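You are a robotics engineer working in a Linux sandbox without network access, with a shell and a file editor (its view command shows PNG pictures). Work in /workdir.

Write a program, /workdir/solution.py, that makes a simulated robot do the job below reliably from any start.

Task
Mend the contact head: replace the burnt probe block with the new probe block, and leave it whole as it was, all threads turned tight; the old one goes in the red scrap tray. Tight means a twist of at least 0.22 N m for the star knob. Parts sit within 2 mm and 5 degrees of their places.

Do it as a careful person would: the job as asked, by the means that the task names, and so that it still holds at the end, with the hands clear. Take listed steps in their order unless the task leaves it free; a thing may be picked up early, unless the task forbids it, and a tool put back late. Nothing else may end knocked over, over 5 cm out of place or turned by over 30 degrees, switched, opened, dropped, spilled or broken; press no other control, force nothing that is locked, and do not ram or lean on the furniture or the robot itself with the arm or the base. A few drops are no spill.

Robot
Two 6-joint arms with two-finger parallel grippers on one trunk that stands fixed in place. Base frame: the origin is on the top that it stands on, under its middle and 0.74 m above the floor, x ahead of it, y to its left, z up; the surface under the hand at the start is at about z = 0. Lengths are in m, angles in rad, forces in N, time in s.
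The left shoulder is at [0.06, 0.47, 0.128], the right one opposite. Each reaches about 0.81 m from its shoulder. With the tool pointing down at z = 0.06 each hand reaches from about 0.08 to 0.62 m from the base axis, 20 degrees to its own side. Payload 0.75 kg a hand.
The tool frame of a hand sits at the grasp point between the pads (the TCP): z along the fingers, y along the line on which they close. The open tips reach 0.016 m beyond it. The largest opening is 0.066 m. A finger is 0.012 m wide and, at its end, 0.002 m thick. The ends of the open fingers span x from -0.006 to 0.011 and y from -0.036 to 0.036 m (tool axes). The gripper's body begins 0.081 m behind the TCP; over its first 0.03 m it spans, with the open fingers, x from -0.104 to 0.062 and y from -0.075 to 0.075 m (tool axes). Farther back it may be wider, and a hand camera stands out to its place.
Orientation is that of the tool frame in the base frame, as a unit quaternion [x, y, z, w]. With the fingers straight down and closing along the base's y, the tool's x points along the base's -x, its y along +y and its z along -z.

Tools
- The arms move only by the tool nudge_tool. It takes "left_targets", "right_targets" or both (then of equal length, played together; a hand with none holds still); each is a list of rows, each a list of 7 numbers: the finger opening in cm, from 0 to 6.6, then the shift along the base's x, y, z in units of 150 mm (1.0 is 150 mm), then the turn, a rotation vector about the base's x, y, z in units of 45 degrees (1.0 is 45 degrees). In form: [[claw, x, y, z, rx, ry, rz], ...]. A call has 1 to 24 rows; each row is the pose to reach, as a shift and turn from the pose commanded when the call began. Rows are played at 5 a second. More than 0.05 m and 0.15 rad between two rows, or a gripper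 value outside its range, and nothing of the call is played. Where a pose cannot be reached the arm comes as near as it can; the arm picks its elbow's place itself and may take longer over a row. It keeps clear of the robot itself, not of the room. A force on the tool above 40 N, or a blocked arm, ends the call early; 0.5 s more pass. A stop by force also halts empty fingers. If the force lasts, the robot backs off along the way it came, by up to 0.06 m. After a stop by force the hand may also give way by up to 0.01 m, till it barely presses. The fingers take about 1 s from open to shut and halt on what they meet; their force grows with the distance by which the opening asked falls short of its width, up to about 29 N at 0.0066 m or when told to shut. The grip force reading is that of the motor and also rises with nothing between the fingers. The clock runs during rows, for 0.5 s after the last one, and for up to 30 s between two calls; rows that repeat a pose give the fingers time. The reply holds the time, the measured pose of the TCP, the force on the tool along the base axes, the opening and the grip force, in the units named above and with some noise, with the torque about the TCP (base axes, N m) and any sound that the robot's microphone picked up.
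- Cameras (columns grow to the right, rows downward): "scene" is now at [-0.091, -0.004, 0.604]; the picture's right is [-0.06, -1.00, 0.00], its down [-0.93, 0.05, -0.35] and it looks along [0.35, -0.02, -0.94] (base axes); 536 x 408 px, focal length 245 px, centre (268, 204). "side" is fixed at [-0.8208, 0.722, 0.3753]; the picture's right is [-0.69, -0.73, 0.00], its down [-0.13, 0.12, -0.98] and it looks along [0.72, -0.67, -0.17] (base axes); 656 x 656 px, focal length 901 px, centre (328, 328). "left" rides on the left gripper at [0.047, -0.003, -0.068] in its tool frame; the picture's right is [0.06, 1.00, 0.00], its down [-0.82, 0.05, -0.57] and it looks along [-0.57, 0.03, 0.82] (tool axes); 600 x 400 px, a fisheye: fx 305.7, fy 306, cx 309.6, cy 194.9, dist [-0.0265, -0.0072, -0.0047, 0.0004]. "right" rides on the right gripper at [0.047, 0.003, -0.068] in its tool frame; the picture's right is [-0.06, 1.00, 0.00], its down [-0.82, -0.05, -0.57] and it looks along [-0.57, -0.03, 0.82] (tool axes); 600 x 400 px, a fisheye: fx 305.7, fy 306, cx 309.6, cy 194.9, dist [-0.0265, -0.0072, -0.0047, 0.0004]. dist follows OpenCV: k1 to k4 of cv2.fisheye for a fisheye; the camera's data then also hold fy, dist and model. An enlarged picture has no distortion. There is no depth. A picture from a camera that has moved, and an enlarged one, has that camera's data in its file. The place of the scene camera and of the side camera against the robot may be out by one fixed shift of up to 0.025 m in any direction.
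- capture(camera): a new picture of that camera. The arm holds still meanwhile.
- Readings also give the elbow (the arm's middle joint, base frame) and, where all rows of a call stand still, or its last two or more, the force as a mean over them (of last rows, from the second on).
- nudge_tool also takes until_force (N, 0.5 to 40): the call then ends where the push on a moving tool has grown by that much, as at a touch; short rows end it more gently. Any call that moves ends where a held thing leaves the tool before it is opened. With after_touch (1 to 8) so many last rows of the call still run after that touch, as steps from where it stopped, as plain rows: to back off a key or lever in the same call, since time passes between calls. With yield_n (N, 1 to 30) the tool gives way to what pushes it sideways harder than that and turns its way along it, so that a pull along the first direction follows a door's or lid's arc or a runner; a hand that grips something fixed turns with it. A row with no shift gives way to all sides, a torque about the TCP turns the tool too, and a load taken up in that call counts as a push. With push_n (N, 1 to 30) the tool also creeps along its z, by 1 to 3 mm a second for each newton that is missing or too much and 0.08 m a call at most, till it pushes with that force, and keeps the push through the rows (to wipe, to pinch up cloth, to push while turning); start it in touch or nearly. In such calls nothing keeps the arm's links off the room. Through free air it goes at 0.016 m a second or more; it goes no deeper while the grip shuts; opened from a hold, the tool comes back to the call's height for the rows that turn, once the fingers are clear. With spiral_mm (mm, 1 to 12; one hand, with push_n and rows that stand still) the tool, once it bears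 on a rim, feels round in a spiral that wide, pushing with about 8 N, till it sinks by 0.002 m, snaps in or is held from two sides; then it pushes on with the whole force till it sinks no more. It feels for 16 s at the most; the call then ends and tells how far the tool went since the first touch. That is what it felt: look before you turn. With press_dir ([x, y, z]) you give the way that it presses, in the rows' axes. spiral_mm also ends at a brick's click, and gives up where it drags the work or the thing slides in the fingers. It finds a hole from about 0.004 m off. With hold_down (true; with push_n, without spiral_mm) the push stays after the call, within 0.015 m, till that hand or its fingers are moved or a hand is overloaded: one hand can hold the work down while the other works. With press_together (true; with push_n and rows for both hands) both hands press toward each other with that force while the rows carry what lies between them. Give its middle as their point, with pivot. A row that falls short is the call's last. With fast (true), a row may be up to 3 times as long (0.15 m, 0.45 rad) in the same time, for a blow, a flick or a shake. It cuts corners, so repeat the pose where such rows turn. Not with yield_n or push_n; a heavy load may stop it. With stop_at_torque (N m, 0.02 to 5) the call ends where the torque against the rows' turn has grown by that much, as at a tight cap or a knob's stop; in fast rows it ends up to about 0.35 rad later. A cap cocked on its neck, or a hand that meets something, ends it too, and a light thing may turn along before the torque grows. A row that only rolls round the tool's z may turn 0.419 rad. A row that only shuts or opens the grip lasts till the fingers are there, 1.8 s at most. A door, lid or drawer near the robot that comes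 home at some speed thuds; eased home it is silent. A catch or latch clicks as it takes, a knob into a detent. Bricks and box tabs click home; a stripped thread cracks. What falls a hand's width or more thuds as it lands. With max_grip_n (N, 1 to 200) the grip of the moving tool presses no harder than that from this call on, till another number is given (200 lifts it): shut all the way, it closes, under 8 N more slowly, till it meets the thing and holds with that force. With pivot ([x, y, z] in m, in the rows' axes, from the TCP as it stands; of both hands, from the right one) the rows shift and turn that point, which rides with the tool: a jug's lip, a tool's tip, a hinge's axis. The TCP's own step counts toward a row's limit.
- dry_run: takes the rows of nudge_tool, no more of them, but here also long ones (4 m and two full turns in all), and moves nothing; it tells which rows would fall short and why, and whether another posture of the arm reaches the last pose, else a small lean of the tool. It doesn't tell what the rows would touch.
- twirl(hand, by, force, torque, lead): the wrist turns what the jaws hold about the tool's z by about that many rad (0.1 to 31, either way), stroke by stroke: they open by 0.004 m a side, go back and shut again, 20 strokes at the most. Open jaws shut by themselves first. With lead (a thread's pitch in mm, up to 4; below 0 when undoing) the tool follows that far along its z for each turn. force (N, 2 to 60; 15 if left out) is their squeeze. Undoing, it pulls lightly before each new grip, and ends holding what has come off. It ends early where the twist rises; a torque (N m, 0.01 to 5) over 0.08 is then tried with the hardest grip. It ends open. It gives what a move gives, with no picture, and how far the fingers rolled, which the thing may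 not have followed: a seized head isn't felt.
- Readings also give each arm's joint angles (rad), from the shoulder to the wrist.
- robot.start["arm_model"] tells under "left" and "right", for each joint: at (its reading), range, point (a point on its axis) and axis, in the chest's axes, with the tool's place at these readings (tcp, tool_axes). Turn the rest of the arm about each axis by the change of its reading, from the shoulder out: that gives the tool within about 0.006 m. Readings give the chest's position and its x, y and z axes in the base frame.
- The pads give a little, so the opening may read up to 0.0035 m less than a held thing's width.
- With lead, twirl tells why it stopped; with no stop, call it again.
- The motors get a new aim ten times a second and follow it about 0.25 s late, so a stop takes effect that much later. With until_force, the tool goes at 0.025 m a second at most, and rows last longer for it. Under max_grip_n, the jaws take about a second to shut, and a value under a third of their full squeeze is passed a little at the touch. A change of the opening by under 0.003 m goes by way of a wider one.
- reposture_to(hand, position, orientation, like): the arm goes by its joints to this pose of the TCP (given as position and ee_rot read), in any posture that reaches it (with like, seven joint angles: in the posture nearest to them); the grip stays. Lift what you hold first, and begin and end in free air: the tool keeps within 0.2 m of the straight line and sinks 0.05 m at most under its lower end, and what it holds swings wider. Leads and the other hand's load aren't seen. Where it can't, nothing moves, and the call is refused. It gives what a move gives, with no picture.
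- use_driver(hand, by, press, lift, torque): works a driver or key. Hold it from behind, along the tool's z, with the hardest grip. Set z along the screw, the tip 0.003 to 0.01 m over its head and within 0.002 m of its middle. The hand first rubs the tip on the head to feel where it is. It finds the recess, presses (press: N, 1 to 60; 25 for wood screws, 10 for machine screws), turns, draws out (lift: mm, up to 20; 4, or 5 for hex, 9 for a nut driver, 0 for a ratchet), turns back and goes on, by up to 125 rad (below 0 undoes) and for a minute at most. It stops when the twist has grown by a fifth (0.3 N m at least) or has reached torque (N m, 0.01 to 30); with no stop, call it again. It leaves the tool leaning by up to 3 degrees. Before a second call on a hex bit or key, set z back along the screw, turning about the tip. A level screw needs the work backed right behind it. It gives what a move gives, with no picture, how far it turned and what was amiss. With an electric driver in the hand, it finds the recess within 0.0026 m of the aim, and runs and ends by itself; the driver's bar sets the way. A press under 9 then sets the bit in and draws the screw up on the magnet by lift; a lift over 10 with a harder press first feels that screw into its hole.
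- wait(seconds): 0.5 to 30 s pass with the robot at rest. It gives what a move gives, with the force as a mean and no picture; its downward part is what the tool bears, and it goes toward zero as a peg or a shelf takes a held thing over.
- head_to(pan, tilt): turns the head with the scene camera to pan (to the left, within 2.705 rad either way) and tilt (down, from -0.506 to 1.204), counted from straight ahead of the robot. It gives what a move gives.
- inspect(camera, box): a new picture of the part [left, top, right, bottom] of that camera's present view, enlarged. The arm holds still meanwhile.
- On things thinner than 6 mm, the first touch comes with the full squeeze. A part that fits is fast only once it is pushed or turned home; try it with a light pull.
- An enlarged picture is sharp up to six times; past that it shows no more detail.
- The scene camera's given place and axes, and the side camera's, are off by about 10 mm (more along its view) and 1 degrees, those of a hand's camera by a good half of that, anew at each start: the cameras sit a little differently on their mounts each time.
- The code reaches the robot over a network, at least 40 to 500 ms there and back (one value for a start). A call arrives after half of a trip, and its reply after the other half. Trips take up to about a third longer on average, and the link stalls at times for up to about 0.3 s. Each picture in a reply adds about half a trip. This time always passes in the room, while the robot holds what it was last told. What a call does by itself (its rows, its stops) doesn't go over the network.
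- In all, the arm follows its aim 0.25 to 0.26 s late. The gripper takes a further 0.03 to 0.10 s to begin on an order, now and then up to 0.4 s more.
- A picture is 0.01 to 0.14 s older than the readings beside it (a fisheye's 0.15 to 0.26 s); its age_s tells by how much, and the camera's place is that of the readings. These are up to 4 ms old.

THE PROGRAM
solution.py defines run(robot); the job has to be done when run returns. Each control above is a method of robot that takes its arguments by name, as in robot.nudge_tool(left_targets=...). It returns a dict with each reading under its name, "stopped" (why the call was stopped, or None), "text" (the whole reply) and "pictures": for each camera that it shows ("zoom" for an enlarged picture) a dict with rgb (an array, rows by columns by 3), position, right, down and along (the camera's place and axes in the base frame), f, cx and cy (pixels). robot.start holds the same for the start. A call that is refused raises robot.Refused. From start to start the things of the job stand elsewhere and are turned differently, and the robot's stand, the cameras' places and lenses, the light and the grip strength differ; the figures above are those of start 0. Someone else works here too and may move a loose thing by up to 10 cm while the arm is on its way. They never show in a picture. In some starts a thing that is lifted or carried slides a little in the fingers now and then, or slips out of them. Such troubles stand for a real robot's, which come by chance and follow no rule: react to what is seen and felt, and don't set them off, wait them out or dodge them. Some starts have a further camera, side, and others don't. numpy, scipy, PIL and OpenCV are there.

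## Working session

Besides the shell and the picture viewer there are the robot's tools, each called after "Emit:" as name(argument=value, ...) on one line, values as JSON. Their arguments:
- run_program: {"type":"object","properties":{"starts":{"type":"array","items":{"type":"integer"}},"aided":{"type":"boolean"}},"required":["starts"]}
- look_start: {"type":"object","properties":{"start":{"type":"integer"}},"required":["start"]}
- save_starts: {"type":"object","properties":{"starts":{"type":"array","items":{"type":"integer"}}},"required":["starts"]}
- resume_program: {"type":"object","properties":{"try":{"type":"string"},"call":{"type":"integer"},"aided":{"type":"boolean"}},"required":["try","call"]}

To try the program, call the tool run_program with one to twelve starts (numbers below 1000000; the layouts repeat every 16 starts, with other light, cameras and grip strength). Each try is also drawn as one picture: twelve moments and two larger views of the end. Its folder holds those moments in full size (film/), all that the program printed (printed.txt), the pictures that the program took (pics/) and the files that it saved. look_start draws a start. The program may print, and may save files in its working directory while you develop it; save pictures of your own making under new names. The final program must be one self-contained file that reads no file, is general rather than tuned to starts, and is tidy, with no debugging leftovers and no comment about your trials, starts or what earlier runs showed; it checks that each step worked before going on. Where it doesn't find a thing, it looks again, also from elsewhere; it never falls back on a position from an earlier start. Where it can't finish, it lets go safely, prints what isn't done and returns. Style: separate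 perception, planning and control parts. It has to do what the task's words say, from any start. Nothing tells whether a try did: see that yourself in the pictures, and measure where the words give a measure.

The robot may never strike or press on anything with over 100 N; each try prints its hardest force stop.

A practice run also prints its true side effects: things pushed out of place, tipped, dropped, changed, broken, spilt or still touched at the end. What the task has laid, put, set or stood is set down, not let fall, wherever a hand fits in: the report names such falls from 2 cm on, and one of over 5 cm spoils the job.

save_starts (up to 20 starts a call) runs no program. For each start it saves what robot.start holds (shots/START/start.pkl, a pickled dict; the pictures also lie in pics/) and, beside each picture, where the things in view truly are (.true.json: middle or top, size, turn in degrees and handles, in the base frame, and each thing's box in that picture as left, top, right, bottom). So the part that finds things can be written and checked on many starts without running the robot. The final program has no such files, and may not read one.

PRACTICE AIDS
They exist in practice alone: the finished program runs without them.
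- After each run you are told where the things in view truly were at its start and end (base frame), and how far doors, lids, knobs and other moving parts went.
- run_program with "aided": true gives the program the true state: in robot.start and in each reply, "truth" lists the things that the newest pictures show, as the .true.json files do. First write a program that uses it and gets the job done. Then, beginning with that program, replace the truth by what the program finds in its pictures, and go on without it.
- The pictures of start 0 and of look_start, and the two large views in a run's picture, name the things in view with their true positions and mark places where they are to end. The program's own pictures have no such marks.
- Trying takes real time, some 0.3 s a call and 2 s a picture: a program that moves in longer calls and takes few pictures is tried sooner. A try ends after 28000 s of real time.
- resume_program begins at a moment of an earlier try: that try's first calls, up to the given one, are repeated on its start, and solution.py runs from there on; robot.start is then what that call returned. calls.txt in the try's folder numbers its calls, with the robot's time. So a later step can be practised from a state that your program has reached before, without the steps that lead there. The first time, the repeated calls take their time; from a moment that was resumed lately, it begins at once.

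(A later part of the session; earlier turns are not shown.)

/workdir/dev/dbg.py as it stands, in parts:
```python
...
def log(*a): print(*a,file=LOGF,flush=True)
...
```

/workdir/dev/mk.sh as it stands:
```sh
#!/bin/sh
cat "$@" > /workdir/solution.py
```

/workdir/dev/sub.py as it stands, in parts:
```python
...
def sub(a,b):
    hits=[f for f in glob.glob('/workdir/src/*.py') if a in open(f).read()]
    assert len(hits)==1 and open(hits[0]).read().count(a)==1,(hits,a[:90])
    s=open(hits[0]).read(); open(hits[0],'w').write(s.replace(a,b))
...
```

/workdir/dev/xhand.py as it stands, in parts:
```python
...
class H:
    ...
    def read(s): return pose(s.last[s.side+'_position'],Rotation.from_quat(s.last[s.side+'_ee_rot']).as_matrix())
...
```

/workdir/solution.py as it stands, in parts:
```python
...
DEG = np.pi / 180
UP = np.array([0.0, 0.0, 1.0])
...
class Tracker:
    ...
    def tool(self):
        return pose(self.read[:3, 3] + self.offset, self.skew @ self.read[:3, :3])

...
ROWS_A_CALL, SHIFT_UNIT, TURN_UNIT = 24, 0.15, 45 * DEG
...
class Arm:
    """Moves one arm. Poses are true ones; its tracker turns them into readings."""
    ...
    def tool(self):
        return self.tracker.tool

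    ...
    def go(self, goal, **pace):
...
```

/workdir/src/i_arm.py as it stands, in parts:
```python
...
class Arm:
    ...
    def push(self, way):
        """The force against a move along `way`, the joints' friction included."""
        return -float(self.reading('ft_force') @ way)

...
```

```bash
cd /workdir && sed -n 1330,1860p solution.py
```

```text
HAND_VIEW, FINGER_VIEW, WIDE_VIEW = [155, 0, 465, 310], [130, 20, 490, 380], [110, 0, 510, 400]


class Trouble(Exception):
    """A step didn't work out; looking again and trying anew may mend it."""


class Link:
    """The robot with its newest readings."""

    def __init__(self, robot):
        self.robot, self.readings = robot, robot.start

    def call(self, control, **arguments):
        try:
            reply = getattr(self.robot, control)(**arguments)
        except self.robot.Refused as refusal:
            raise Trouble(f'{control} was refused: {refusal}') from refusal
        if 'left_position' in reply:
            self.readings = reply
        return reply

    def shoulder(self, side):
        joints = self.robot.start['arm_model'][side]
        return np.array(joints['point'][0]) + self.robot.start['chest position']

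    def picture(self, camera, box=None):
        if box is None:
            return Picture(self.call('capture', camera=camera)['pictures'][camera])
        reply = self.call('inspect', camera=camera, box=[int(round(edge)) for edge in box])
        return Picture(reply['pictures']['zoom'])


class Arm:
    """Moves one arm. Poses are true ones; its tracker turns them into readings."""

    def __init__(self, link, side, world):
        self.link, self.side, self.world, self.tracker = link, side, world, Tracker(world)
        self.shoulder = link.shoulder(side)
        self.opening, self.held_width = FULLY_OPEN, 0.0
        self.refresh()
        nearly_down = is_near(tool_down(self.tool[:3, 3]), self.tool, MM, 3 * DEG)
        self.aim = (tool_down((0, 0, 0)) if nearly_down else self.tool)[:3, :3]

    def reading(self, name):
        return np.array(self.link.readings[f'{self.side}_{name}'], float)

    def refresh(self):
        rotation = Rotation.from_quat(self.reading('ee_rot')).as_matrix()
        self.tracker.read = pose(self.reading('position'), rotation)
        self.tracker.opening = float(self.reading('gripper_width'))

    @property
    def tool(self):
        return self.tracker.tool

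    @property
    def load(self):
        return self.tracker.load

    def push(self, way):
        """The force against a move along `way`, the joints' friction included."""
        return -float(self.reading('ft_force') @ way)

    def twist(self):
        """The torque against a clockwise roll, the last joint's friction included."""
        return -float(self.reading('wrist_torque') @ self.tracker.read[:3, 2])

    def rows(self, origin, readings):
        """Rows that lead from `origin` through poses, all as the readings would give them.

        The turns are made about the axes of the commanded pose, which the arm trails,
        and they run on past half a turn.
        """
        trail, last, rows = self.aim @ origin[:3, :3].T, np.zeros(3), []
        for each in readings:
            vector = trail @ turn_vector(each[:3, :3] @ origin[:3, :3].T)
            if norm(vector - last) > np.pi:
                vector *= 1 - 2 * np.pi / max(norm(vector), 1e-9)
            shift, last = (each[:3, 3] - origin[:3, 3]) / SHIFT_UNIT, vector
            rows.append([self.opening * 100, *shift.tolist(), *(vector / TURN_UNIT).tolist()])
        return rows

    def follow(self, poses, **options):
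        """Plays the poses. Gives why the robot stopped early, or None."""
        origin, poses = self.tracker.read, [self.tracker.reading_for(each) for each in poses]
        while poses:
            some, poses = poses[:ROWS_A_CALL], poses[ROWS_A_CALL:]
            rows = self.rows(origin, some)
            reply = self.link.call('nudge_tool', **{f'{self.side}_targets': rows}, **options)
            self.refresh()
            self.aim, origin = turn(np.array(rows[-1][4:]) * TURN_UNIT) @ self.aim, some[-1]
            if reply['stopped'] or 'out of reach' in reply['text']:
                self.aim = self.tracker.read[:3, :3]
                return reply['stopped'] or 'a pose was out of its reach'
        return None

    def can_pass(self, stops):
        """Whether the arm can pass the stops without meeting the robot or a joint's end."""
        poses = through(self.shoulder, [self.tool, *stops])
        some = np.unique(np.linspace(0, len(poses) - 1, ROWS_A_CALL).round().astype(int))
        rows = self.rows(self.tracker.read, [self.tracker.reading_for(poses[k]) for k in some])
        reply = self.link.call('dry_run', **{f'{self.side}_targets': rows})
        return 'fall short' not in reply['text']

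    def go(self, goal, **pace):
        stopped = self.follow(straight(self.shoulder, self.tool, goal, **pace))
        if self.load and self.tracker.opening < self.held_width - 8 * MM:
            part, self.tracker.load = self.load, None
            self.world.let_fall(part, self.tool @ self.tracker.hold)
            raise Trouble(f'the {part.name} slipped out of the fingers')
        if stopped:
            raise Trouble(f'the {self.side} arm was stopped: {stopped}')

    def settle(self, goal, within=1 * MM, tries=2, **pace):
        """Goes to the goal again and again, as the soft joints come to rest short of it."""
        for _ in range(tries):
            if not is_near(self.tool, goal, within, within / (100 * MM)):
                self.go(goal, **pace)

    def advance(self, goal, step, press, way=-UP):
        """Feels its way to the goal along `way`. Gives whether something bars it first."""
        def left():
            return (goal[:3, 3] - self.tool[:3, 3]) @ way
        free = [max(self.push(way), 0.0)]
        for _ in range(int(left() / step) + 10):
            before = left()
            if before < 1.2 * MM:
                break
            self.go(pose(-way * max(before - step, 0)) @ goal)
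            if before - left() > min(step, before) / 2:
                free.append(self.push(way))
            elif self.push(way) > np.median(free) + press:
                return True
        return False

    def draw_up(self, height, pull):
        """Draws the load straight up. Gives False, back at the start, if it is held fast."""
        start, free = self.tool, max(self.push(UP), 0.0)
        for _ in range(int(height / (3 * MM)) + 4):
            risen = self.tool[2, 3] - start[2, 3]
            if risen > height - 2 * MM:
                break
            self.go(raised(start, min(risen + (4 * MM if risen < 3 * MM else 8 * MM), height)))
            if self.push(UP) > free + pull and self.tool[2, 3] - start[2, 3] < risen + MM:
                self.go(raised(start, -self.push(UP) * 0.4 * MM))
                return False
        return True

    def withdraw(self, distance=35 * MM):
        """Draws the open fingers back, at first in short steps so that they keep their line."""
        start = self.tool
        for back in (4 * MM, 9 * MM, 16 * MM, distance):
            self.go(backed(start, back))

    def roll(self, angle, **options):
        """Turns the tool about its own z, clockwise as seen from above."""
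        count = int(abs(angle) / 0.3) + 1
        self.follow([self.tool @ upright((0, 0, 0), angle * (k + 1) / count)
                     for k in range(count)], **options)

    def set_opening(self, opening):
        self.opening = min(opening, FULLY_OPEN)
        self.follow([self.tool])

    def shut_on(self, part, width, excess=6 * MM):
        self.set_opening(0.0)
        self.held_width = self.tracker.opening
        if not -4 * MM < self.held_width - width < excess:
            self.set_opening(max(width, self.held_width) + 20 * MM)
            raise Trouble(f'the fingers did not shut well on the {part.name}')


# ======================================================================================
# Control: handling parts by sight
# ======================================================================================

class Hand(Arm):
    """An arm that finds its way, and picks and places parts by what its camera sees."""

    def __init__(self, link, side, world):
        super().__init__(link, side, world)
        self.tried = []

    def bulk(self):
        """Points on the hand and its load, in the tool's frame."""
        points = gripper_points(max(self.opening, self.tracker.opening))
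        if self.load:
            points = np.vstack([points, apply(self.tracker.hold, self.load.surface)])
        return points

    def travel(self, goal):
        routes = route_options(self.world, self.shoulder, self.bulk(), self.tool, goal)
        for stops in islice(routes, 10):
            if self.can_pass(stops):
                for stop in stops:
                    self.settle(stop, 6 * MM)
                return
        raise Trouble(f'no clear way was found for the {self.side} hand')

    def can_reach(self, *stops):
        """A rough test, by a way from above, of whether the arm gets to some poses."""
        above = raised(stops[0], max(0.15 - stops[0][2, 3], 0))
        stretched = norm((self.tool[:3, 3] - self.shoulder)[:2]) > 0.5
        rise = 0 if stretched else max(0.15 - self.tool[2, 3], 0)
        return self.can_pass([raised(self.tool, rise), above, *stops])

    def rest_pose(self):
        """Out of the other hand's way and of the scene camera's view; a load is kept low."""
        if self.load:
            return tool_down((0.29, self.shoulder[1], 0.09))
        return tool_down((0.24, 0.85 * self.shoulder[1], 0.28))

    def clear_the_view(self):
        """Goes up and in, and then aside, high enough to pass over things not yet seen."""
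        inward = 0.2 * (self.shoulder - self.tool[:3, 3])
        self.go(pose((*inward[:2], max(0.31 - self.tool[2, 3], 0.0))) @ self.tool)
        self.go(raised(self.rest_pose(), 0.03))

    def park(self):
        if norm((self.tool - self.rest_pose())[:3, 3]) > 0.05:
            self.travel(self.rest_pose())

    def back_off(self):
        """Gets clear of whatever the hand was busy with."""
        if not self.load and self.opening == 0:
            self.set_opening(self.tracker.opening + 20 * MM)
        if self.tool[2, 3] < 0.11:
            self.go(raised(self.tool, 4 * MM))
            self.go(raised(self.tool, 20 * MM), pace=10 * MM)

    def look(self):
        picture = self.link.picture(self.side, HAND_VIEW)
        self.tracker.update(picture)
        return picture

    def look_at(self, thing):
        """Gives whether a thing is about where it should be, and corrects its pose.

        If it isn't there, it is looked for in the rest of a wider picture or else forgotten.
        """
        if self.tracker.sight(self.look(), thing):
            return True
        picture = self.link.picture(self.side, WIDE_VIEW)
        if self.tracker.sight(picture, thing):
            return True
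        self.world.forget(thing)
        if thing is not TRAY:
            self.tracker.discover(picture, thing, self.world.traces[thing])
        return False

    def make_sure_of(self, thing):
        if not self.look_at(thing):
            raise Trouble(f'the {thing.name} is not where it was')

    def get_bearings(self):
        """Finds how the hand's camera sits and, from above the head, where the hand truly is."""
        tracker = self.tracker
        self.set_opening(FULLY_OPEN)
        for view in views_of_head(self.world, self.shoulder):
            self.travel(view)
            if tracker.mount is None:
                tracker.calibrate(self.link.picture(self.side, FINGER_VIEW))
            if tracker.mount is not None:
                if tracker.sight(self.link.picture(self.side, HAND_VIEW), HEAD):
                    return
        raise Trouble(f'the {self.side} hand did not see the head')

    def search_for(self, part):
        """Looks for a part with the hand's camera, first where there is a trace of it."""
        self.world.forget(part)
        first = self.world.traces.get(part, self.world.seat(BURNT)[:3, 3])
        if not self.load:
            self.set_opening(FULLY_OPEN)
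        for count, spot in enumerate(search_spots(self.shoulder, first)):
            views = views_of_spot(self.world, self.shoulder, spot, 100 * DEG * (count == 1))
            for view in islice(filter(self.can_reach, views), 1):
                self.travel(view)
                if self.tracker.discover(self.look(), part, *[first] * (count < 2)):
                    return True
        return False

    def choose_grasp(self, part):
        """The best grasp in reach, or None. Those that were tried twice in vain come last."""
        def failures(grasp):
            return sum(is_near(place @ grasp.tool, each, 15 * MM, 15 * DEG) for each in self.tried)

        def has_a_way(grasp):
            stops, points = approach(place, grasp), gripper_points(grasp.opening)
            above = hovering(stops[0], points)
            return (self.can_reach(*stops)
                    and any(route_options(self.world, self.shoulder, points, self.tool, above)))

        place = self.world.poses[part]
        options = sorted(grasp_options(self.world, self.shoulder, part),
                         key=lambda grasp: failures(grasp) // 2)
        return next(filter(has_a_way, options[:30]), None)

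    def hover_over(self, part):
        """Chooses a grasp and goes above it; chooses anew if the part lies otherwise."""
        for _ in range(4):
            place, grasp = self.world.poses[part], self.choose_grasp(part)
            if grasp is None:
                self.world.forget(part)
                raise Trouble(f'no way was found to grip the {part.name}')
            self.tried.append(place @ grasp.tool)
            self.set_opening(grasp.opening)
            self.travel(hovering(approach(place, grasp)[0], self.bulk()))
            self.make_sure_of(part)
            seen = self.world.poses[part]
            if is_near(place, seen, 10 * MM, 8 * DEG) and self.can_pass(approach(seen, grasp)[1:]):
                return grasp
        raise Trouble(f'the hand did not get over the {part.name}')

    def reach_round(self, part, grasp):
        """Brings the open fingers to a grasp, but no deeper than where their tips bear."""
        poses = self.world.poses
        self.settle(approach(poses[part], grasp)[1], 2 * MM)
        self.make_sure_of(part)
        goal = poses[part] @ grasp.tool
        self.advance(goal, 7 * MM, 9, goal[:3, 2])
        press = self.push(goal[:3, 2])
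        if press > 8:
            self.go(backed(self.tool, press * 0.2 * MM))
        self.make_sure_of(part)
        goal = poses[part] @ grasp.tool
        if not is_near(self.tool, goal, 6 * MM, 10 * DEG):
            raise Trouble(f'the fingers did not get round the {part.name}')
        if press > 8:
            goal = backed(goal, max(step_between(self.tool, goal)[2], 0))
        self.settle(goal, 1.5 * MM)

    def pick(self, part):
        poses, grasp = self.world.poses, self.hover_over(part)
        self.reach_round(part, grasp)
        self.shut_on(part, grasp.width)

        seat, height = self.world.seat(part), 20 * MM
        if norm((poses[part] - seat)[:2, 3]) < 35 * MM:
            height = max(height, seat[2, 3] + part.entry + 10 * MM - self.world.underside(part))
        along_pads = step_between(poses.pop(part) @ grasp.tool, self.tool) * [1, 0, 1, 0, 1, 0]
        hold = inverse(turned_about(stepped(grasp.tool, along_pads), PAD, (-grasp.cant, 0, 0)))
        self.tracker.load = part
        self.tracker.hold = nearest_alike(part, hold, inverse(part.usual_grasp))
        if not self.draw_up(height, 14):
            self.release()
            raise Trouble(f'the {part.name} did not come free')
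        self.tried.clear()
        self.look()

    def release(self):
        """Lets go of a load that stands on something, and looks at it from a little higher."""
        part = self.load
        self.go(raised(self.tool, 1 * MM))
        self.world.note(part, self.tool @ self.tracker.hold)
        self.world.fallen.discard(part)
        self.tracker.load = None
        self.set_opening(self.held_width + 22 * MM)
        self.withdraw()
        self.look_at(part)

    def set_down(self, place):
        """Lowers the load till it bears on something, about at `place`, and lets go."""
        goal = place @ inverse(self.tracker.hold)
        if not self.advance(raised(goal, 8 * MM), 8 * MM, 12):
            self.advance(raised(goal, -14 * MM), 2 * MM, 3)
        self.release()

    def carry_over(self, places, height):
        """Carries the load to above the first of the places that the arm reaches."""
        for place in islice(places, 12):
            goal = place @ inverse(self.tracker.hold)
            if self.can_reach(raised(goal, height), goal):
                self.travel(raised(goal, height))
                return place
        raise Trouble(f'no place was found for the {self.load.name}')

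    def stand_aside(self, taker=None):
        """Stands the load on a free spot of the bench, as upright as the grasp allows."""
        part, taker = self.load, taker or self
        places = parking_options(self.world, self.shoulder, part, self.tracker.hold, taker.shoulder)
        place = self.carry_over(places, OVER_LOOSE_THINGS)
        spot = apply(place, part.middle)
        if not self.tracker.sees_bare_bench(self.look(), spot, part.radius):
            self.world.taken.append(spot)
            raise Trouble('something is in the way')
        self.set_down(place)

    def set_down_here(self):
        held = self.tool @ self.tracker.hold
        self.set_down(raised(held, -apply(held, self.load.hull)[:, 2].min()))

    def put_in_tray(self):
        poses = self.world.poses
        tray = poses[TRAY]
        place = self.carry_over(tray_options(self.world, self.tool @ self.tracker.hold), 46 * MM)
        self.make_sure_of(TRAY)
        place = pose((poses[TRAY] - tray)[:3, 3]) @ place
        self.settle(raised(place @ inverse(self.tracker.hold), 42 * MM), 4 * MM)
        self.set_down(place)

    def insert(self, rest):
        """Lowers the load into its seat till it stands `rest` above its final place.

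        Gives whether it went in; if not, it is still held.
        """
        part, tracker = self.load, self.tracker
        seat = self.world.seat(part)

        def goal(height, aside=(0, 0)):
            return seat @ pose((*np.multiply(aside, MM), height)) @ inverse(tracker.hold)

        self.travel(goal(max(part.entry + 22 * MM, 0.09 - part.seat[2, 3])))
        self.look()
        for aside in ((0, 0), (0, 0), (0, 1.2), (0, -1.2), (1.2, 0), (-1.2, 0)):
            self.settle(goal(part.entry + 13 * MM), 2 * MM, tries=3, pace=10 * MM)
            self.look()
            for height in (10, 8, 6):
                self.go(goal(part.entry + height * MM, aside))
            self.look()
            if not (tracker.head_seen and tracker.load_seen and suits_the_seat(part, tracker.hold)):
                return False
            self.advance(goal(rest - 5 * MM, aside), 2 * MM, 8)
            self.look()
            miss = step_between(raised(seat, rest), self.tool @ tracker.hold)
            if norm(miss[:2]) < 3 * MM and miss[2] < 2 * MM and norm(miss[3:5]) < 5 * DEG:
                self.release()
                return True
            self.draw_up(part.entry + 13 * MM - rest - miss[2], 25)
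        return False


class KnobTurner:
    """Turns the star knob on its stud, stroke by stroke, and watches its height."""

    STROKE, OPENING = 120 * DEG, 48 * MM
    TIGHT = 0.38  # N m over the running friction: well above the 0.22 N m that are asked for

    def __init__(self, hand):
        self.hand, self.world = hand, hand.world

    def grip_pose(self, back=0.0):
        """The tool over the stud with its pads on two flats, rolled `back` from its view."""
        yaw = 100 * DEG + wrapped(yaw_of(self.world.poses[KNOB]) - 10 * DEG, KNOB.period)
        position = apply(self.world.seat(KNOB), (0, 0, self.world.knob_height() + 26.5 * MM))
        return tool_down(position, yaw - back)

    def see_height(self):
        self.hand.make_sure_of(KNOB)
        if not self.world.is_knob_on_stud():
            raise Trouble('the star knob is not on the stud')
        return self.world.knob_height()

    def measure(self):
        self.hand.settle(self.grip_pose(), 2 * MM, spin=0.14)
        return self.see_height()

    def reach(self):
        self.hand.set_opening(self.OPENING)
        self.hand.travel(raised(self.grip_pose(), 35 * MM))
        self.see_height()
        self.hand.settle(raised(self.grip_pose(), 18 * MM), 2 * MM)
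        return self.measure()

    def grip(self, back=0.0):
        self.hand.settle(self.grip_pose(back), 1.2 * MM, tries=4, spin=0.14)
        self.hand.shut_on(KNOB, KNOB.pinches[0][2], excess=1.5 * MM)
        return heading(self.hand.tool)

    def let_go(self, gripped_at):
        """Opens, and moves the knob's believed pose along its thread."""
        turned, height = wrapped(heading(self.hand.tool) - gripped_at), self.world.knob_height()
        self.hand.set_opening(self.OPENING)
        rise = np.clip(height + PITCH * turned / (2 * np.pi), 0, THREAD_LENGTH) - height
        self.world.poses[KNOB] = self.world.poses[KNOB] @ upright((0, 0, rise), turned)

    def stroke(self, direction, **options):
        """One stroke, down the thread for direction 1 and up for -1. Gives the twist."""
        gripped_at = self.grip(0.0 if direction > 0 else self.STROKE)
        self.hand.roll(direction * self.STROKE, **options)
        twist = self.hand.twist()
        self.let_go(gripped_at)
        return twist

    def undo(self):
        """Turns the knob up till it rides loose on the stud's end."""
        height = self.reach()
        for _ in range(14):
            last = height > THREAD_LENGTH - 0.45 * MM
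            for _ in range(2 if last else 3):
                self.stroke(-1)
            before, height = height, self.measure()
            if last or (height > THREAD_LENGTH - 1.5 * MM and height < before + 0.4 * MM):
                self.hand.withdraw(25 * MM)
                return
        raise Trouble('the star knob does not come off')

    def run_down(self):
        """Turns the knob down to near its seat. Gives the twist that this takes."""
        height, twists = self.reach(), []
        for count in range(14):
            strokes = min(int((height - 0.3 * MM) / (PITCH * self.STROKE / (2 * np.pi))), 3)
            if strokes < 1:
                return np.median(twists) if twists else 0.1
            if count > 2 and height > THREAD_LENGTH - 1 * MM:
                self.hand.withdraw(25 * MM)
                self.hand.pick(KNOB)
                raise Trouble('the star knob does not take the thread')
            twists += [self.stroke(1, stop_at_torque=0.4) for _ in range(strokes)]
            height = self.measure()
        raise Trouble('the star knob does not run down its thread')

    def tighten(self):
        """Gives the twist that the knob took, over the friction."""
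        friction = self.run_down()
        for _ in range(6):
            gripped_at = self.grip()
            for _ in range(15):
                self.hand.roll(self.STROKE / 15)
                twist = self.hand.twist() - friction
                if twist > self.TIGHT:
                    self.hand.roll(-1.5 * DEG)
                    self.let_go(gripped_at)
                    self.hand.withdraw()
                    return twist
            self.let_go(gripped_at)
            self.measure()
        raise Trouble('the star knob does not get tight')


# ======================================================================================
```

```bash
cd /workdir && sed -n 1860,2030p solution.py; cat dev/dbg.py; cat dev/drop2.py; ls
```

```text
# ======================================================================================
# The job
# ======================================================================================

class Job:
    """The steps. Each begins from what is known, so that it can simply be tried again."""

    def __init__(self, robot):
        self.link = Link(robot)
        self.world = World([self.link.shoulder(side) for side in ('left', 'right')])
        self.surveyor = Surveyor(self.link, self.world)
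        self.hands = [Hand(self.link, side, self.world) for side in ('left', 'right')]
        self.left, self.right = self.hands
        self.turner = KnobTurner(self.right)

    def partner(self, hand):
        return self.left if hand is self.right else self.right

    def call_in(self, hand):
        """Makes a hand ready to work, with the other out of its way."""
        self.partner(hand).park()
        if hand.tracker.read_when_seen is None:
            hand.get_bearings()
        return hand

    def search(self, thing, hand):
        """The scene camera tells the hands where to look first; for the tray it is enough."""
        for each in self.hands:
            each.park()
        if self.surveyor.find(thing) and thing is TRAY:
            return
        if not any(self.call_in(each).search_for(thing) for each in (hand, self.partner(hand))):
            raise Trouble(f'the {thing.name} was not found')

    def know(self, thing, hand):
        """Sees to it that a thing's place is known, and that the hand can go there."""
        if self.partner(hand).load is thing:
            self.partner(hand).stand_aside(hand)
        if thing not in self.world.poses:
            self.search(thing, hand)
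        self.call_in(hand)

    def fetch(self, part, hand):
        """Picks up a part. One that lies beyond the hand's reach is first brought by the other."""
        partner, spot = self.partner(hand), self.world.poses[part][:3, 3]
        own, other = (norm((spot - each.shoulder)[:2]) for each in (hand, partner))
        if own > 0.5 and other < 0.62 and hand.choose_grasp(part) is None:
            self.call_in(partner).pick(part)
            self.know(part, hand)
        hand.pick(part)

    def find_head(self):
        if HEAD in self.world.poses:
            return
        for hand in self.hands:
            hand.clear_the_view()
        for pan, tilt in ((0, 1.15), (0, 0.95), (0.15, 1.2), (-0.15, 1.2)):
            self.link.call('head_to', pan=pan, tilt=tilt)
            if self.surveyor.find_head():
                return
        raise Trouble('the contact head was not found')

    def get_ready(self):
        """Finds the things, and moves the world's frame to where the right arm feels it."""
        self.find_head()
        for thing in (TRAY, NEW):
            self.surveyor.find(thing)
        self.right.get_bearings()
        shift = -self.right.tracker.offset * [1, 1, 0]
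        self.surveyor.correct(pose(shift))
        self.right.tracker.offset += shift

    def take_off(self, part):
        hand = self.right
        if not hand.load:
            self.know(part, hand)
            if self.world.underside(part) < 8 * MM:
                return
            if part is KNOB and self.world.is_knob_on_stud():
                self.turner.undo()
            self.fetch(part, hand)
        hand.stand_aside()

    def scrap_burnt_block(self):
        """Lays the block in the tray; anew, if it can, one that fell in or stands on its end."""
        hand, poses = self.left, self.world.poses
        for _ in range(5):
            self.know(TRAY, hand)
            if not hand.load:
                self.know(BURNT, hand)
                if self.world.is_in_tray(BURNT):
                    laid = lies_low(poses[BURNT]) and BURNT not in self.world.fallen
                    if laid or len(hand.tried) > 3 or hand.choose_grasp(BURNT) is None:
                        return
                self.fetch(BURNT, hand)
            if lies_low(hand.tool @ hand.tracker.hold):
                hand.put_in_tray()
            else:
                hand.stand_aside()
        raise Trouble('the burnt probe block is not in the tray')

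    def put_on(self, part):
        """Seats a part. One that lies or is held wrongly is first stood aside and taken anew."""
        hand = self.right
        for _ in range(8):
            if not hand.load:
                self.know(part, hand)
                if self.world.is_knob_on_stud() if part is KNOB else self.world.is_seated(part):
                    return
                self.fetch(part, hand)
            if not suits_the_seat(part, hand.tracker.hold):
                hand.stand_aside()
            elif not hand.insert(THREAD_LENGTH if part is KNOB else 0.0):
                hand.stand_aside()
                self.world.forget(part)
        raise Trouble(f'the {part.name} is not in its seat')

    def screw_on_knob(self):
        self.put_on(KNOB)
        print(f'the star knob is tight at about {self.turner.tighten():.2f} N m')

    def check_head(self):
        hand = self.right
        for part in (KNOB, BAR, NEW):
            self.know(part, hand)
            hand.travel(self.world.poses[HEAD] @ tool_down((0, 0.01, 0.13), 90 * DEG))
            if not (hand.look_at(part) and self.world.is_seated(part)):
                raise Trouble(f'the {part.name} was not seen in its seat')

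    def persist(self, step, tries=12):
        for attempt in range(tries):
            try:
                if attempt:
                    for hand in self.hands:
                        hand.back_off()
                step()
                return True
            except Trouble as trouble:
                print(trouble)
        return False

    def clear_away(self):
        for hand in self.hands:
            for let_go in (hand.stand_aside, hand.set_down_here):
                self.persist(lambda: hand.load and let_go(), 2)
            self.persist(hand.park, 3)

    def steps(self):
        return [('find the contact head', self.get_ready),
                ('take off the star knob', lambda: self.take_off(KNOB)),
                ('take off the clamp bar', lambda: self.take_off(BAR)),
                ('put the burnt probe block in the tray', self.scrap_burnt_block),
                ('seat the new probe block', lambda: self.put_on(NEW)),
                ('put on the clamp bar', lambda: self.put_on(BAR)),
                ('screw on the star knob', self.screw_on_knob),
                ('check the head', self.check_head)]

    def do(self):
        steps = self.steps()
        while steps and self.persist(steps[0][1]):
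            steps.pop(0)
        self.clear_away()
        if steps:
            print('not done: ' + '; '.join(name for name, _ in steps))
        else:
            print('the contact head is mended')


def run(robot):
    Job(robot).do()

# ---- dev only
import pickle, io as _io, time as _time
np.set_printoptions(precision=4,suppress=True,linewidth=200)
LOGF=open('log.txt','w')
def log(*a): print(*a,file=LOGF,flush=True)
def fmt(T): return '%s %s'%((T[:3,3]*1e3).round(1),np.degrees(turn_vector(T)).round(1))
FLIP=np.diag([-1.,1,-1,1])
DBG=dict(truth=[],fits=[],n=0,world=None,step=0)
def thing(n):
    for t in DBG['truth']:
        if t['name']==n: return t
def rel(T):
    w=DBG['world']; return inverse(w.poses[HEAD])@T if w and HEAD in w.poses else T
def true_pose(part):
    t=thing(part.name) if part is not TRAY else thing('red scrap tray')
    return t and '%s y%d t%d'%((np.array(t['centre'])*1e3).round(),wrapped((t['yaw']+90)*DEG)/DEG,t['tilt'])
_call=Link.call
def call(self,control,**a):
    DBG['n']+=1; r=_call(self,control,**a)
    if 'truth' in r: DBG['truth']=r['truth']
    for nm in ('leaflet','red scrap tray'):
        t=thing(nm)
        if t and 'centre' in t:
            c=np.array(t['centre'])*1e3; o=DBG.setdefault(nm,c)
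            if norm(c-o)>2.5: log('   #%d MOVED'%DBG['n'],nm,c-o); DBG[nm]=c
    if r.get('stopped'): log('   #%d STOP'%DBG['n'],control,r['stopped'])
    ex=[x for x in r['text'].split('\n') if x and not x.startswith(('left','right','chest','head','time','stopped','stops so'))]
    if ex and control in('nudge_tool','twirl','wait'): log('   #%d TEXT'%DBG['n'],ex)
    if control=='dry_run': DBG['dry']=r['text'][:150].replace('\n',' ')
    return r
Link.call=call
def show(arm,tag=''):
    t=arm.tracker; s='#%d %s %s F%s w%.1f g%.0f'%(DBG['n'],tag,fmt(rel(arm.tool)@FLIP),arm.reading('ft_force'),t.opening*1e3,arm.reading('grasp_force'))
    if t.load: s+=' | load '+fmt(inverse(t.load.seat)@rel(arm.tool@t.hold))+' true '+str(true_pose(t.load))
    elif DBG.get('part'): s+=' true '+str(true_pose(DBG['part']))
    log(s)
NAMES={HEAD:'head',TRAY:'tray',BAR:'bar',KNOB:'knob',NEW:'new',BURNT:'burnt',LEAFLET:'leaflet'}
def _others(others): return [(NAMES.get(b) or [k for k in FINGERS if FINGERS[k] is b][0],T) for b,T in others if b in NAMES or b in FINGERS.values()]
def _keep(**k):
    DBG['fits'].append(dict(n=DBG['n'],**k))
    with open('fits.pkl','ab') as f: pickle.dump(DBG['fits'][-1],f)
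_locate=locate
def locate(picture,th,guess,doubt,others=()):
    f=_locate(picture,th,guess,doubt,others); DBG['fit']=f
    _keep(thing=NAMES.get(th),guess=guess,doubt=doubt,placed=f.placed,share=f.share,count=f.count,others=_others(others)); return f
_sight=Tracker.sight
def sight(self,picture,thing,*a):
    T=self.tool; r=_sight(self,picture,thing,*a); f=DBG['fit']
    log('   #%d sight'%DBG['n'],NAMES[thing],r,'%.2f %d'%(f.share,f.count),'tool',fmt(pose(self.tool[:3,3]-T[:3,3],self.tool[:3,:3]@T[:3,:3].T)),'' if thing is HEAD else 'at '+fmt(rel(self.world.poses[thing]))+' true '+str(true_pose(thing)))
    return r
Tracker.sight=sight
_sl=Tracker.sight_load
def sight_load(self,picture):
    T=self.hold; r=_sl(self,picture); f=DBG['fit']
    log('   #%d load'%DBG['n'],r,'%.2f %d'%(f.share,f.count),'change',fmt(inverse(T)@self.hold)); return r
Tracker.sight_load=sight_load
_cal=Tracker.calibrate
def calibrate(self,picture):
    _cal(self,picture); r=self.mount is not None; log('   calib',r,r and fmt(inverse(inverse(picture.pose)@self.read)@inverse(self.mount))); return r
Tracker.calibrate=calibrate
def _found(f,th,camera,others,**k):
    P=camera@f.placed; log('   #%d recognise'%DBG['n'],th.name,'%.2f %d'%(f.share,f.count),'mid',(apply(P,th.middle)*1e3).round(),'y%d t%d'%(yaw_of(P)/DEG,tilt_of(P)/DEG),'true',true_pose(th))
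    _keep(thing=NAMES.get(th),placed=f.placed,camera=camera,share=f.share,count=f.count,others=_others(others),**k); return f
_fl,_fh,_ff=find_loose,find_head,find_leaflet
def find_loose(picture,camera,th,spot,others):
    f=_fl(picture,camera,th,spot,others); log('   #%d match %.2f'%(DBG['n'],f.count and colour_match(picture,th,f.placed,others)),convinces(picture,th,f,others))
    return _found(f,th,camera,others,spot=spot,truth=thing(th.name),jpg=cv2.imencode('.png',picture.rgb)[1].tobytes(),pic=dict(f=picture.focal,c=picture.centre,pose=picture.pose),stand=[T for b,T in others if b.name=='robot'])
def find_head(picture,spot): return _found(_fh(picture,spot),HEAD,picture.pose,(),spot=spot)
def find_leaflet(picture): return _found(_ff(picture),LEAFLET,picture.pose,())
def wrap(cls,name,after=True):
    f=getattr(cls,name)
    def g(self,*a,**k):
        arm=self if isinstance(self,Arm) else getattr(self,'hand',None)
        DBG['world']=self.world; link=(arm or self).link
        if arm and arm.load: DBG['part']=arm.load
        for x in a:
            if isinstance(x,Part): DBG['part']=x
        if not after: log('#%d >> %s'%(DBG['n'],name),*[x.name for x in a if isinstance(x,Body)],'t=%d real=%d'%(link.readings['time'],_time.time()-T0))
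        r=f(self,*a,**k)
        if after: show(arm,name+('' if r is None else '=%.3g'%r if np.isscalar(r) else ''))
        return r
    setattr(cls,name,g)
T0=_time.time()
for n in 'get_ready take_off scrap_burnt_block put_on check_head search clear_away'.split(): wrap(Job,n,False)
for n in 'reach_round pick insert stand_aside set_down put_in_tray release get_bearings search_for'.split(): wrap(Hand,n,False)
for n in 'undo tighten'.split(): wrap(KnobTurner,n,False)
for n in 'stroke tighten'.split(): wrap(KnobTurner,n)
wrap(Hand,'travel')
for n in 'shut_on draw_up advance withdraw'.split(): wrap(Arm,n)
_cf=Arm.can_pass
def can_pass(self,stops):
    r=_cf(self,stops)
    if not r: log('   #%d cannot reach'%DBG['n'],fmt(stops[-1]@FLIP),DBG['dry'][:90])
    return r
Arm.can_pass=can_pass
_ti=Trouble.__init__
def _tinit(self,text): log('#%d TROUBLE %s'%(DBG['n'],text)); _ti(self,text)
Trouble.__init__=_tinit

def _named(job):
    d={v:k for k,v in NAMES.items()}; d.update(stand=job.world.stand,world=job.world,link=job.link,left=job.left,right=job.right,ltr=job.left.tracker,rtr=job.right.tracker); return d
def _state(job): return (job.surveyor,job.world,job.left,job.right,job.left.tracker,job.right.tracker)
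def snapshot(job):
    ids={id(v):k for k,v in _named(job).items()}
    class P(pickle.Pickler):
        def persistent_id(s,o): return ids.get(id(o))
    b=_io.BytesIO(); P(b).dump([o.__dict__ for o in _state(job)]); return b.getvalue()
def restore(job,blob):
    d=_named(job)
    class U(pickle.Unpickler):
        def persistent_load(s,k): return d[k]
    for o,st in zip(_state(job),U(_io.BytesIO(blob)).load()): o.__dict__.update(st)
    job.left.refresh(); job.right.refresh(); DBG['world']=job.world
SNAPS=[]
def snap(job):
    SNAPS.append((DBG['n'],DBG['step'],snapshot(job))); pickle.dump(SNAPS,open('snaps.pkl','wb')); log('#%d SNAP step %d'%(DBG['n'],DBG['step']))
_steps=Job.steps
def steps(self):
    def mk(i,f):
        def g(): DBG['step']=i; snap(self); f()
        return g
    return [(n,mk(i,f)) for i,(n,f) in enumerate(_steps(self))][DBG['step']:]
Job.steps=steps

# ---- dev only: lets parts fall on the way, to practise the recovery
DROP=dict(rng=None,seen=set(),armed=False,P=0.35)
_travel2=Hand.travel
def travel(self,goal):
    if DROP['rng'] is None: DROP['rng']=np.random.default_rng(int(abs(self.link.robot.start['left_position'][0])*1e5)+SEED)
    key=(self.load and self.load.name,DBG['step'])
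    if self.load and key not in DROP['seen']:
        DROP['seen'].add(key); DROP['armed']=DROP['rng'].random()<DROP['P'] or self.load is BURNT
    try: return _travel2(self,goal)
    finally: DROP['armed']=False
Hand.travel=travel
_follow2=Arm.follow
def follow(self,poses,**o):
    if DROP['armed'] and self.load and norm((poses[-1]-self.tool)[:2,3])>0.04:
        DROP['armed']=False; poses=poses[:18]; k=int(DROP['rng'].integers(0,len(poses))); k=max(len(poses)-1-k%3,0) if self.load is BURNT else k; poses=poses[:k+3]; poses=poses+[poses[-1]]*(k+9-len(poses))
        origin=self.tracker.read; rows=self.rows(origin,[self.tracker.reading_for(p) for p in poses[:24]])
        for r in rows[k:k+3]: r[0]=min(self.held_width*100+1.2,6.6)
        log('#%d DROP'%DBG['n'],self.load.name,'at',fmt(rel(poses[k]@self.tracker.hold)))
        reply=self.link.call('nudge_tool',**{f'{self.side}_targets':rows}); self.refresh(); self.aim=self.tracker.read[:3,:3]
        return reply['stopped']
    return _follow2(self,poses,**o)
Arm.follow=follow
SEED=0
dev
fits.pkl
log.txt
mont.py
old
pics
runs
shots
solution.py
src
start0
```

```bash
cd /workdir && cat dev/sub.py && python3 - <<'E'
exec(open('/workdir/dev/sub.py').read())
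sub('''        """Feels its way to the goal along `way`. Gives whether something bars it first."""
        def left():''','''        """Feels its way to the goal along `way`. Gives whether something bars it first.

        The push must grow by `press` while the hand stands, and by more while it still moves.
        """
        def left():''')
sub('''            if before - left() > min(step, before) / 2:
                free.append(self.push(way))
            elif self.push(way) > np.median(free) + press:
                return True
        return False
''','''            moved = before - left() > min(step, before) / 2
            if self.push(way) > np.median(free) + press + FRICTION * moved:
                return True
            if moved:
                free.append(self.push(way))
        return False
''')
E
sed -n 1,12p src/i_arm.py; grep -n FRICTION src/*.py
```

```text
import glob
def sub(a,b):
    hits=[f for f in glob.glob('/workdir/src/*.py') if a in open(f).read()]
    assert len(hits)==1 and open(hits[0]).read().count(a)==1,(hits,a[:90])
    s=open(hits[0]).read(); open(hits[0],'w').write(s.replace(a,b))
def redef(head,new):
    """replace the def that begins with head (up to the next def/class at the same or lower indent)"""
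    import re
    hits=[f for f in glob.glob('/workdir/src/*.py') if head in open(f).read()]
    assert len(hits)==1 and open(hits[0]).read().count(head)==1,(hits,head)
    s=open(hits[0]).read(); i=s.index(head); i=s.rfind('\n',0,i)+1; ind=len(s[i:])-len(s[i:].lstrip(' '))
    m=re.compile(r'\n\n+(?= {0,%d}\S)'%ind).search(s,i); j=m.start() if m else len(s.rstrip('\n'))
    open(hits[0],'w').write(s[:i]+new.strip('\n')+s[j:])


# ======================================================================================
# Control: moving an arm
# ======================================================================================

ROWS_A_CALL, SHIFT_UNIT, TURN_UNIT = 24, 0.15, 45 * DEG
HAND_VIEW, FINGER_VIEW, WIDE_VIEW = [155, 0, 465, 310], [130, 20, 490, 380], [110, 0, 510, 400]


class Trouble(Exception):
    """A step didn't work out; looking again and trying anew may mend it."""
src/i_arm.py:142:            if self.push(way) > np.median(free) + press + FRICTION * moved:
```

```bash
cd /workdir && python3 - <<'E'
exec(open('/workdir/dev/sub.py').read())
sub('''ROWS_A_CALL, SHIFT_UNIT, TURN_UNIT = 24, 0.15, 45 * DEG
''','''ROWS_A_CALL, SHIFT_UNIT, TURN_UNIT = 24, 0.15, 45 * DEG
JOINT_FRICTION = 13  # N by which the force reading may change while the hand moves freely
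''')
sub('press + FRICTION * moved','press + JOINT_FRICTION * moved')
E
cat > dev/adv.py <<'E'

# ---- dev only: logs each step of advance
_adv=Arm.advance
def advance(self,goal,step,press,way=-UP):
    rec=[(0.0,round(self.push(way),1))]; go=self.go; last=[self.tool[:3,3]@way]
    def g(*a,**k):
        try: go(*a,**k)
        finally:
            now=self.tool[:3,3]@way; rec.append((round((now-last[0])*1e3,1),round(self.push(way),1))); last[0]=now
    self.go=g; r=None
    try: r=_adv(self,goal,step,press,way); return r
    finally:
        del self.go; log('   ADV',step*1e3,press,r,[(float(a),float(b)) for a,b in rec])
Arm.advance=advance
E
dev/mk.sh src/*.py dev/dbg.py dev/drop2.py dev/adv.py && python3 -m py_compile solution.py; ls runs | tail -5
```

```text
041_start20019
042_start20019
043_start20019
044_start20019
045_start20019
```

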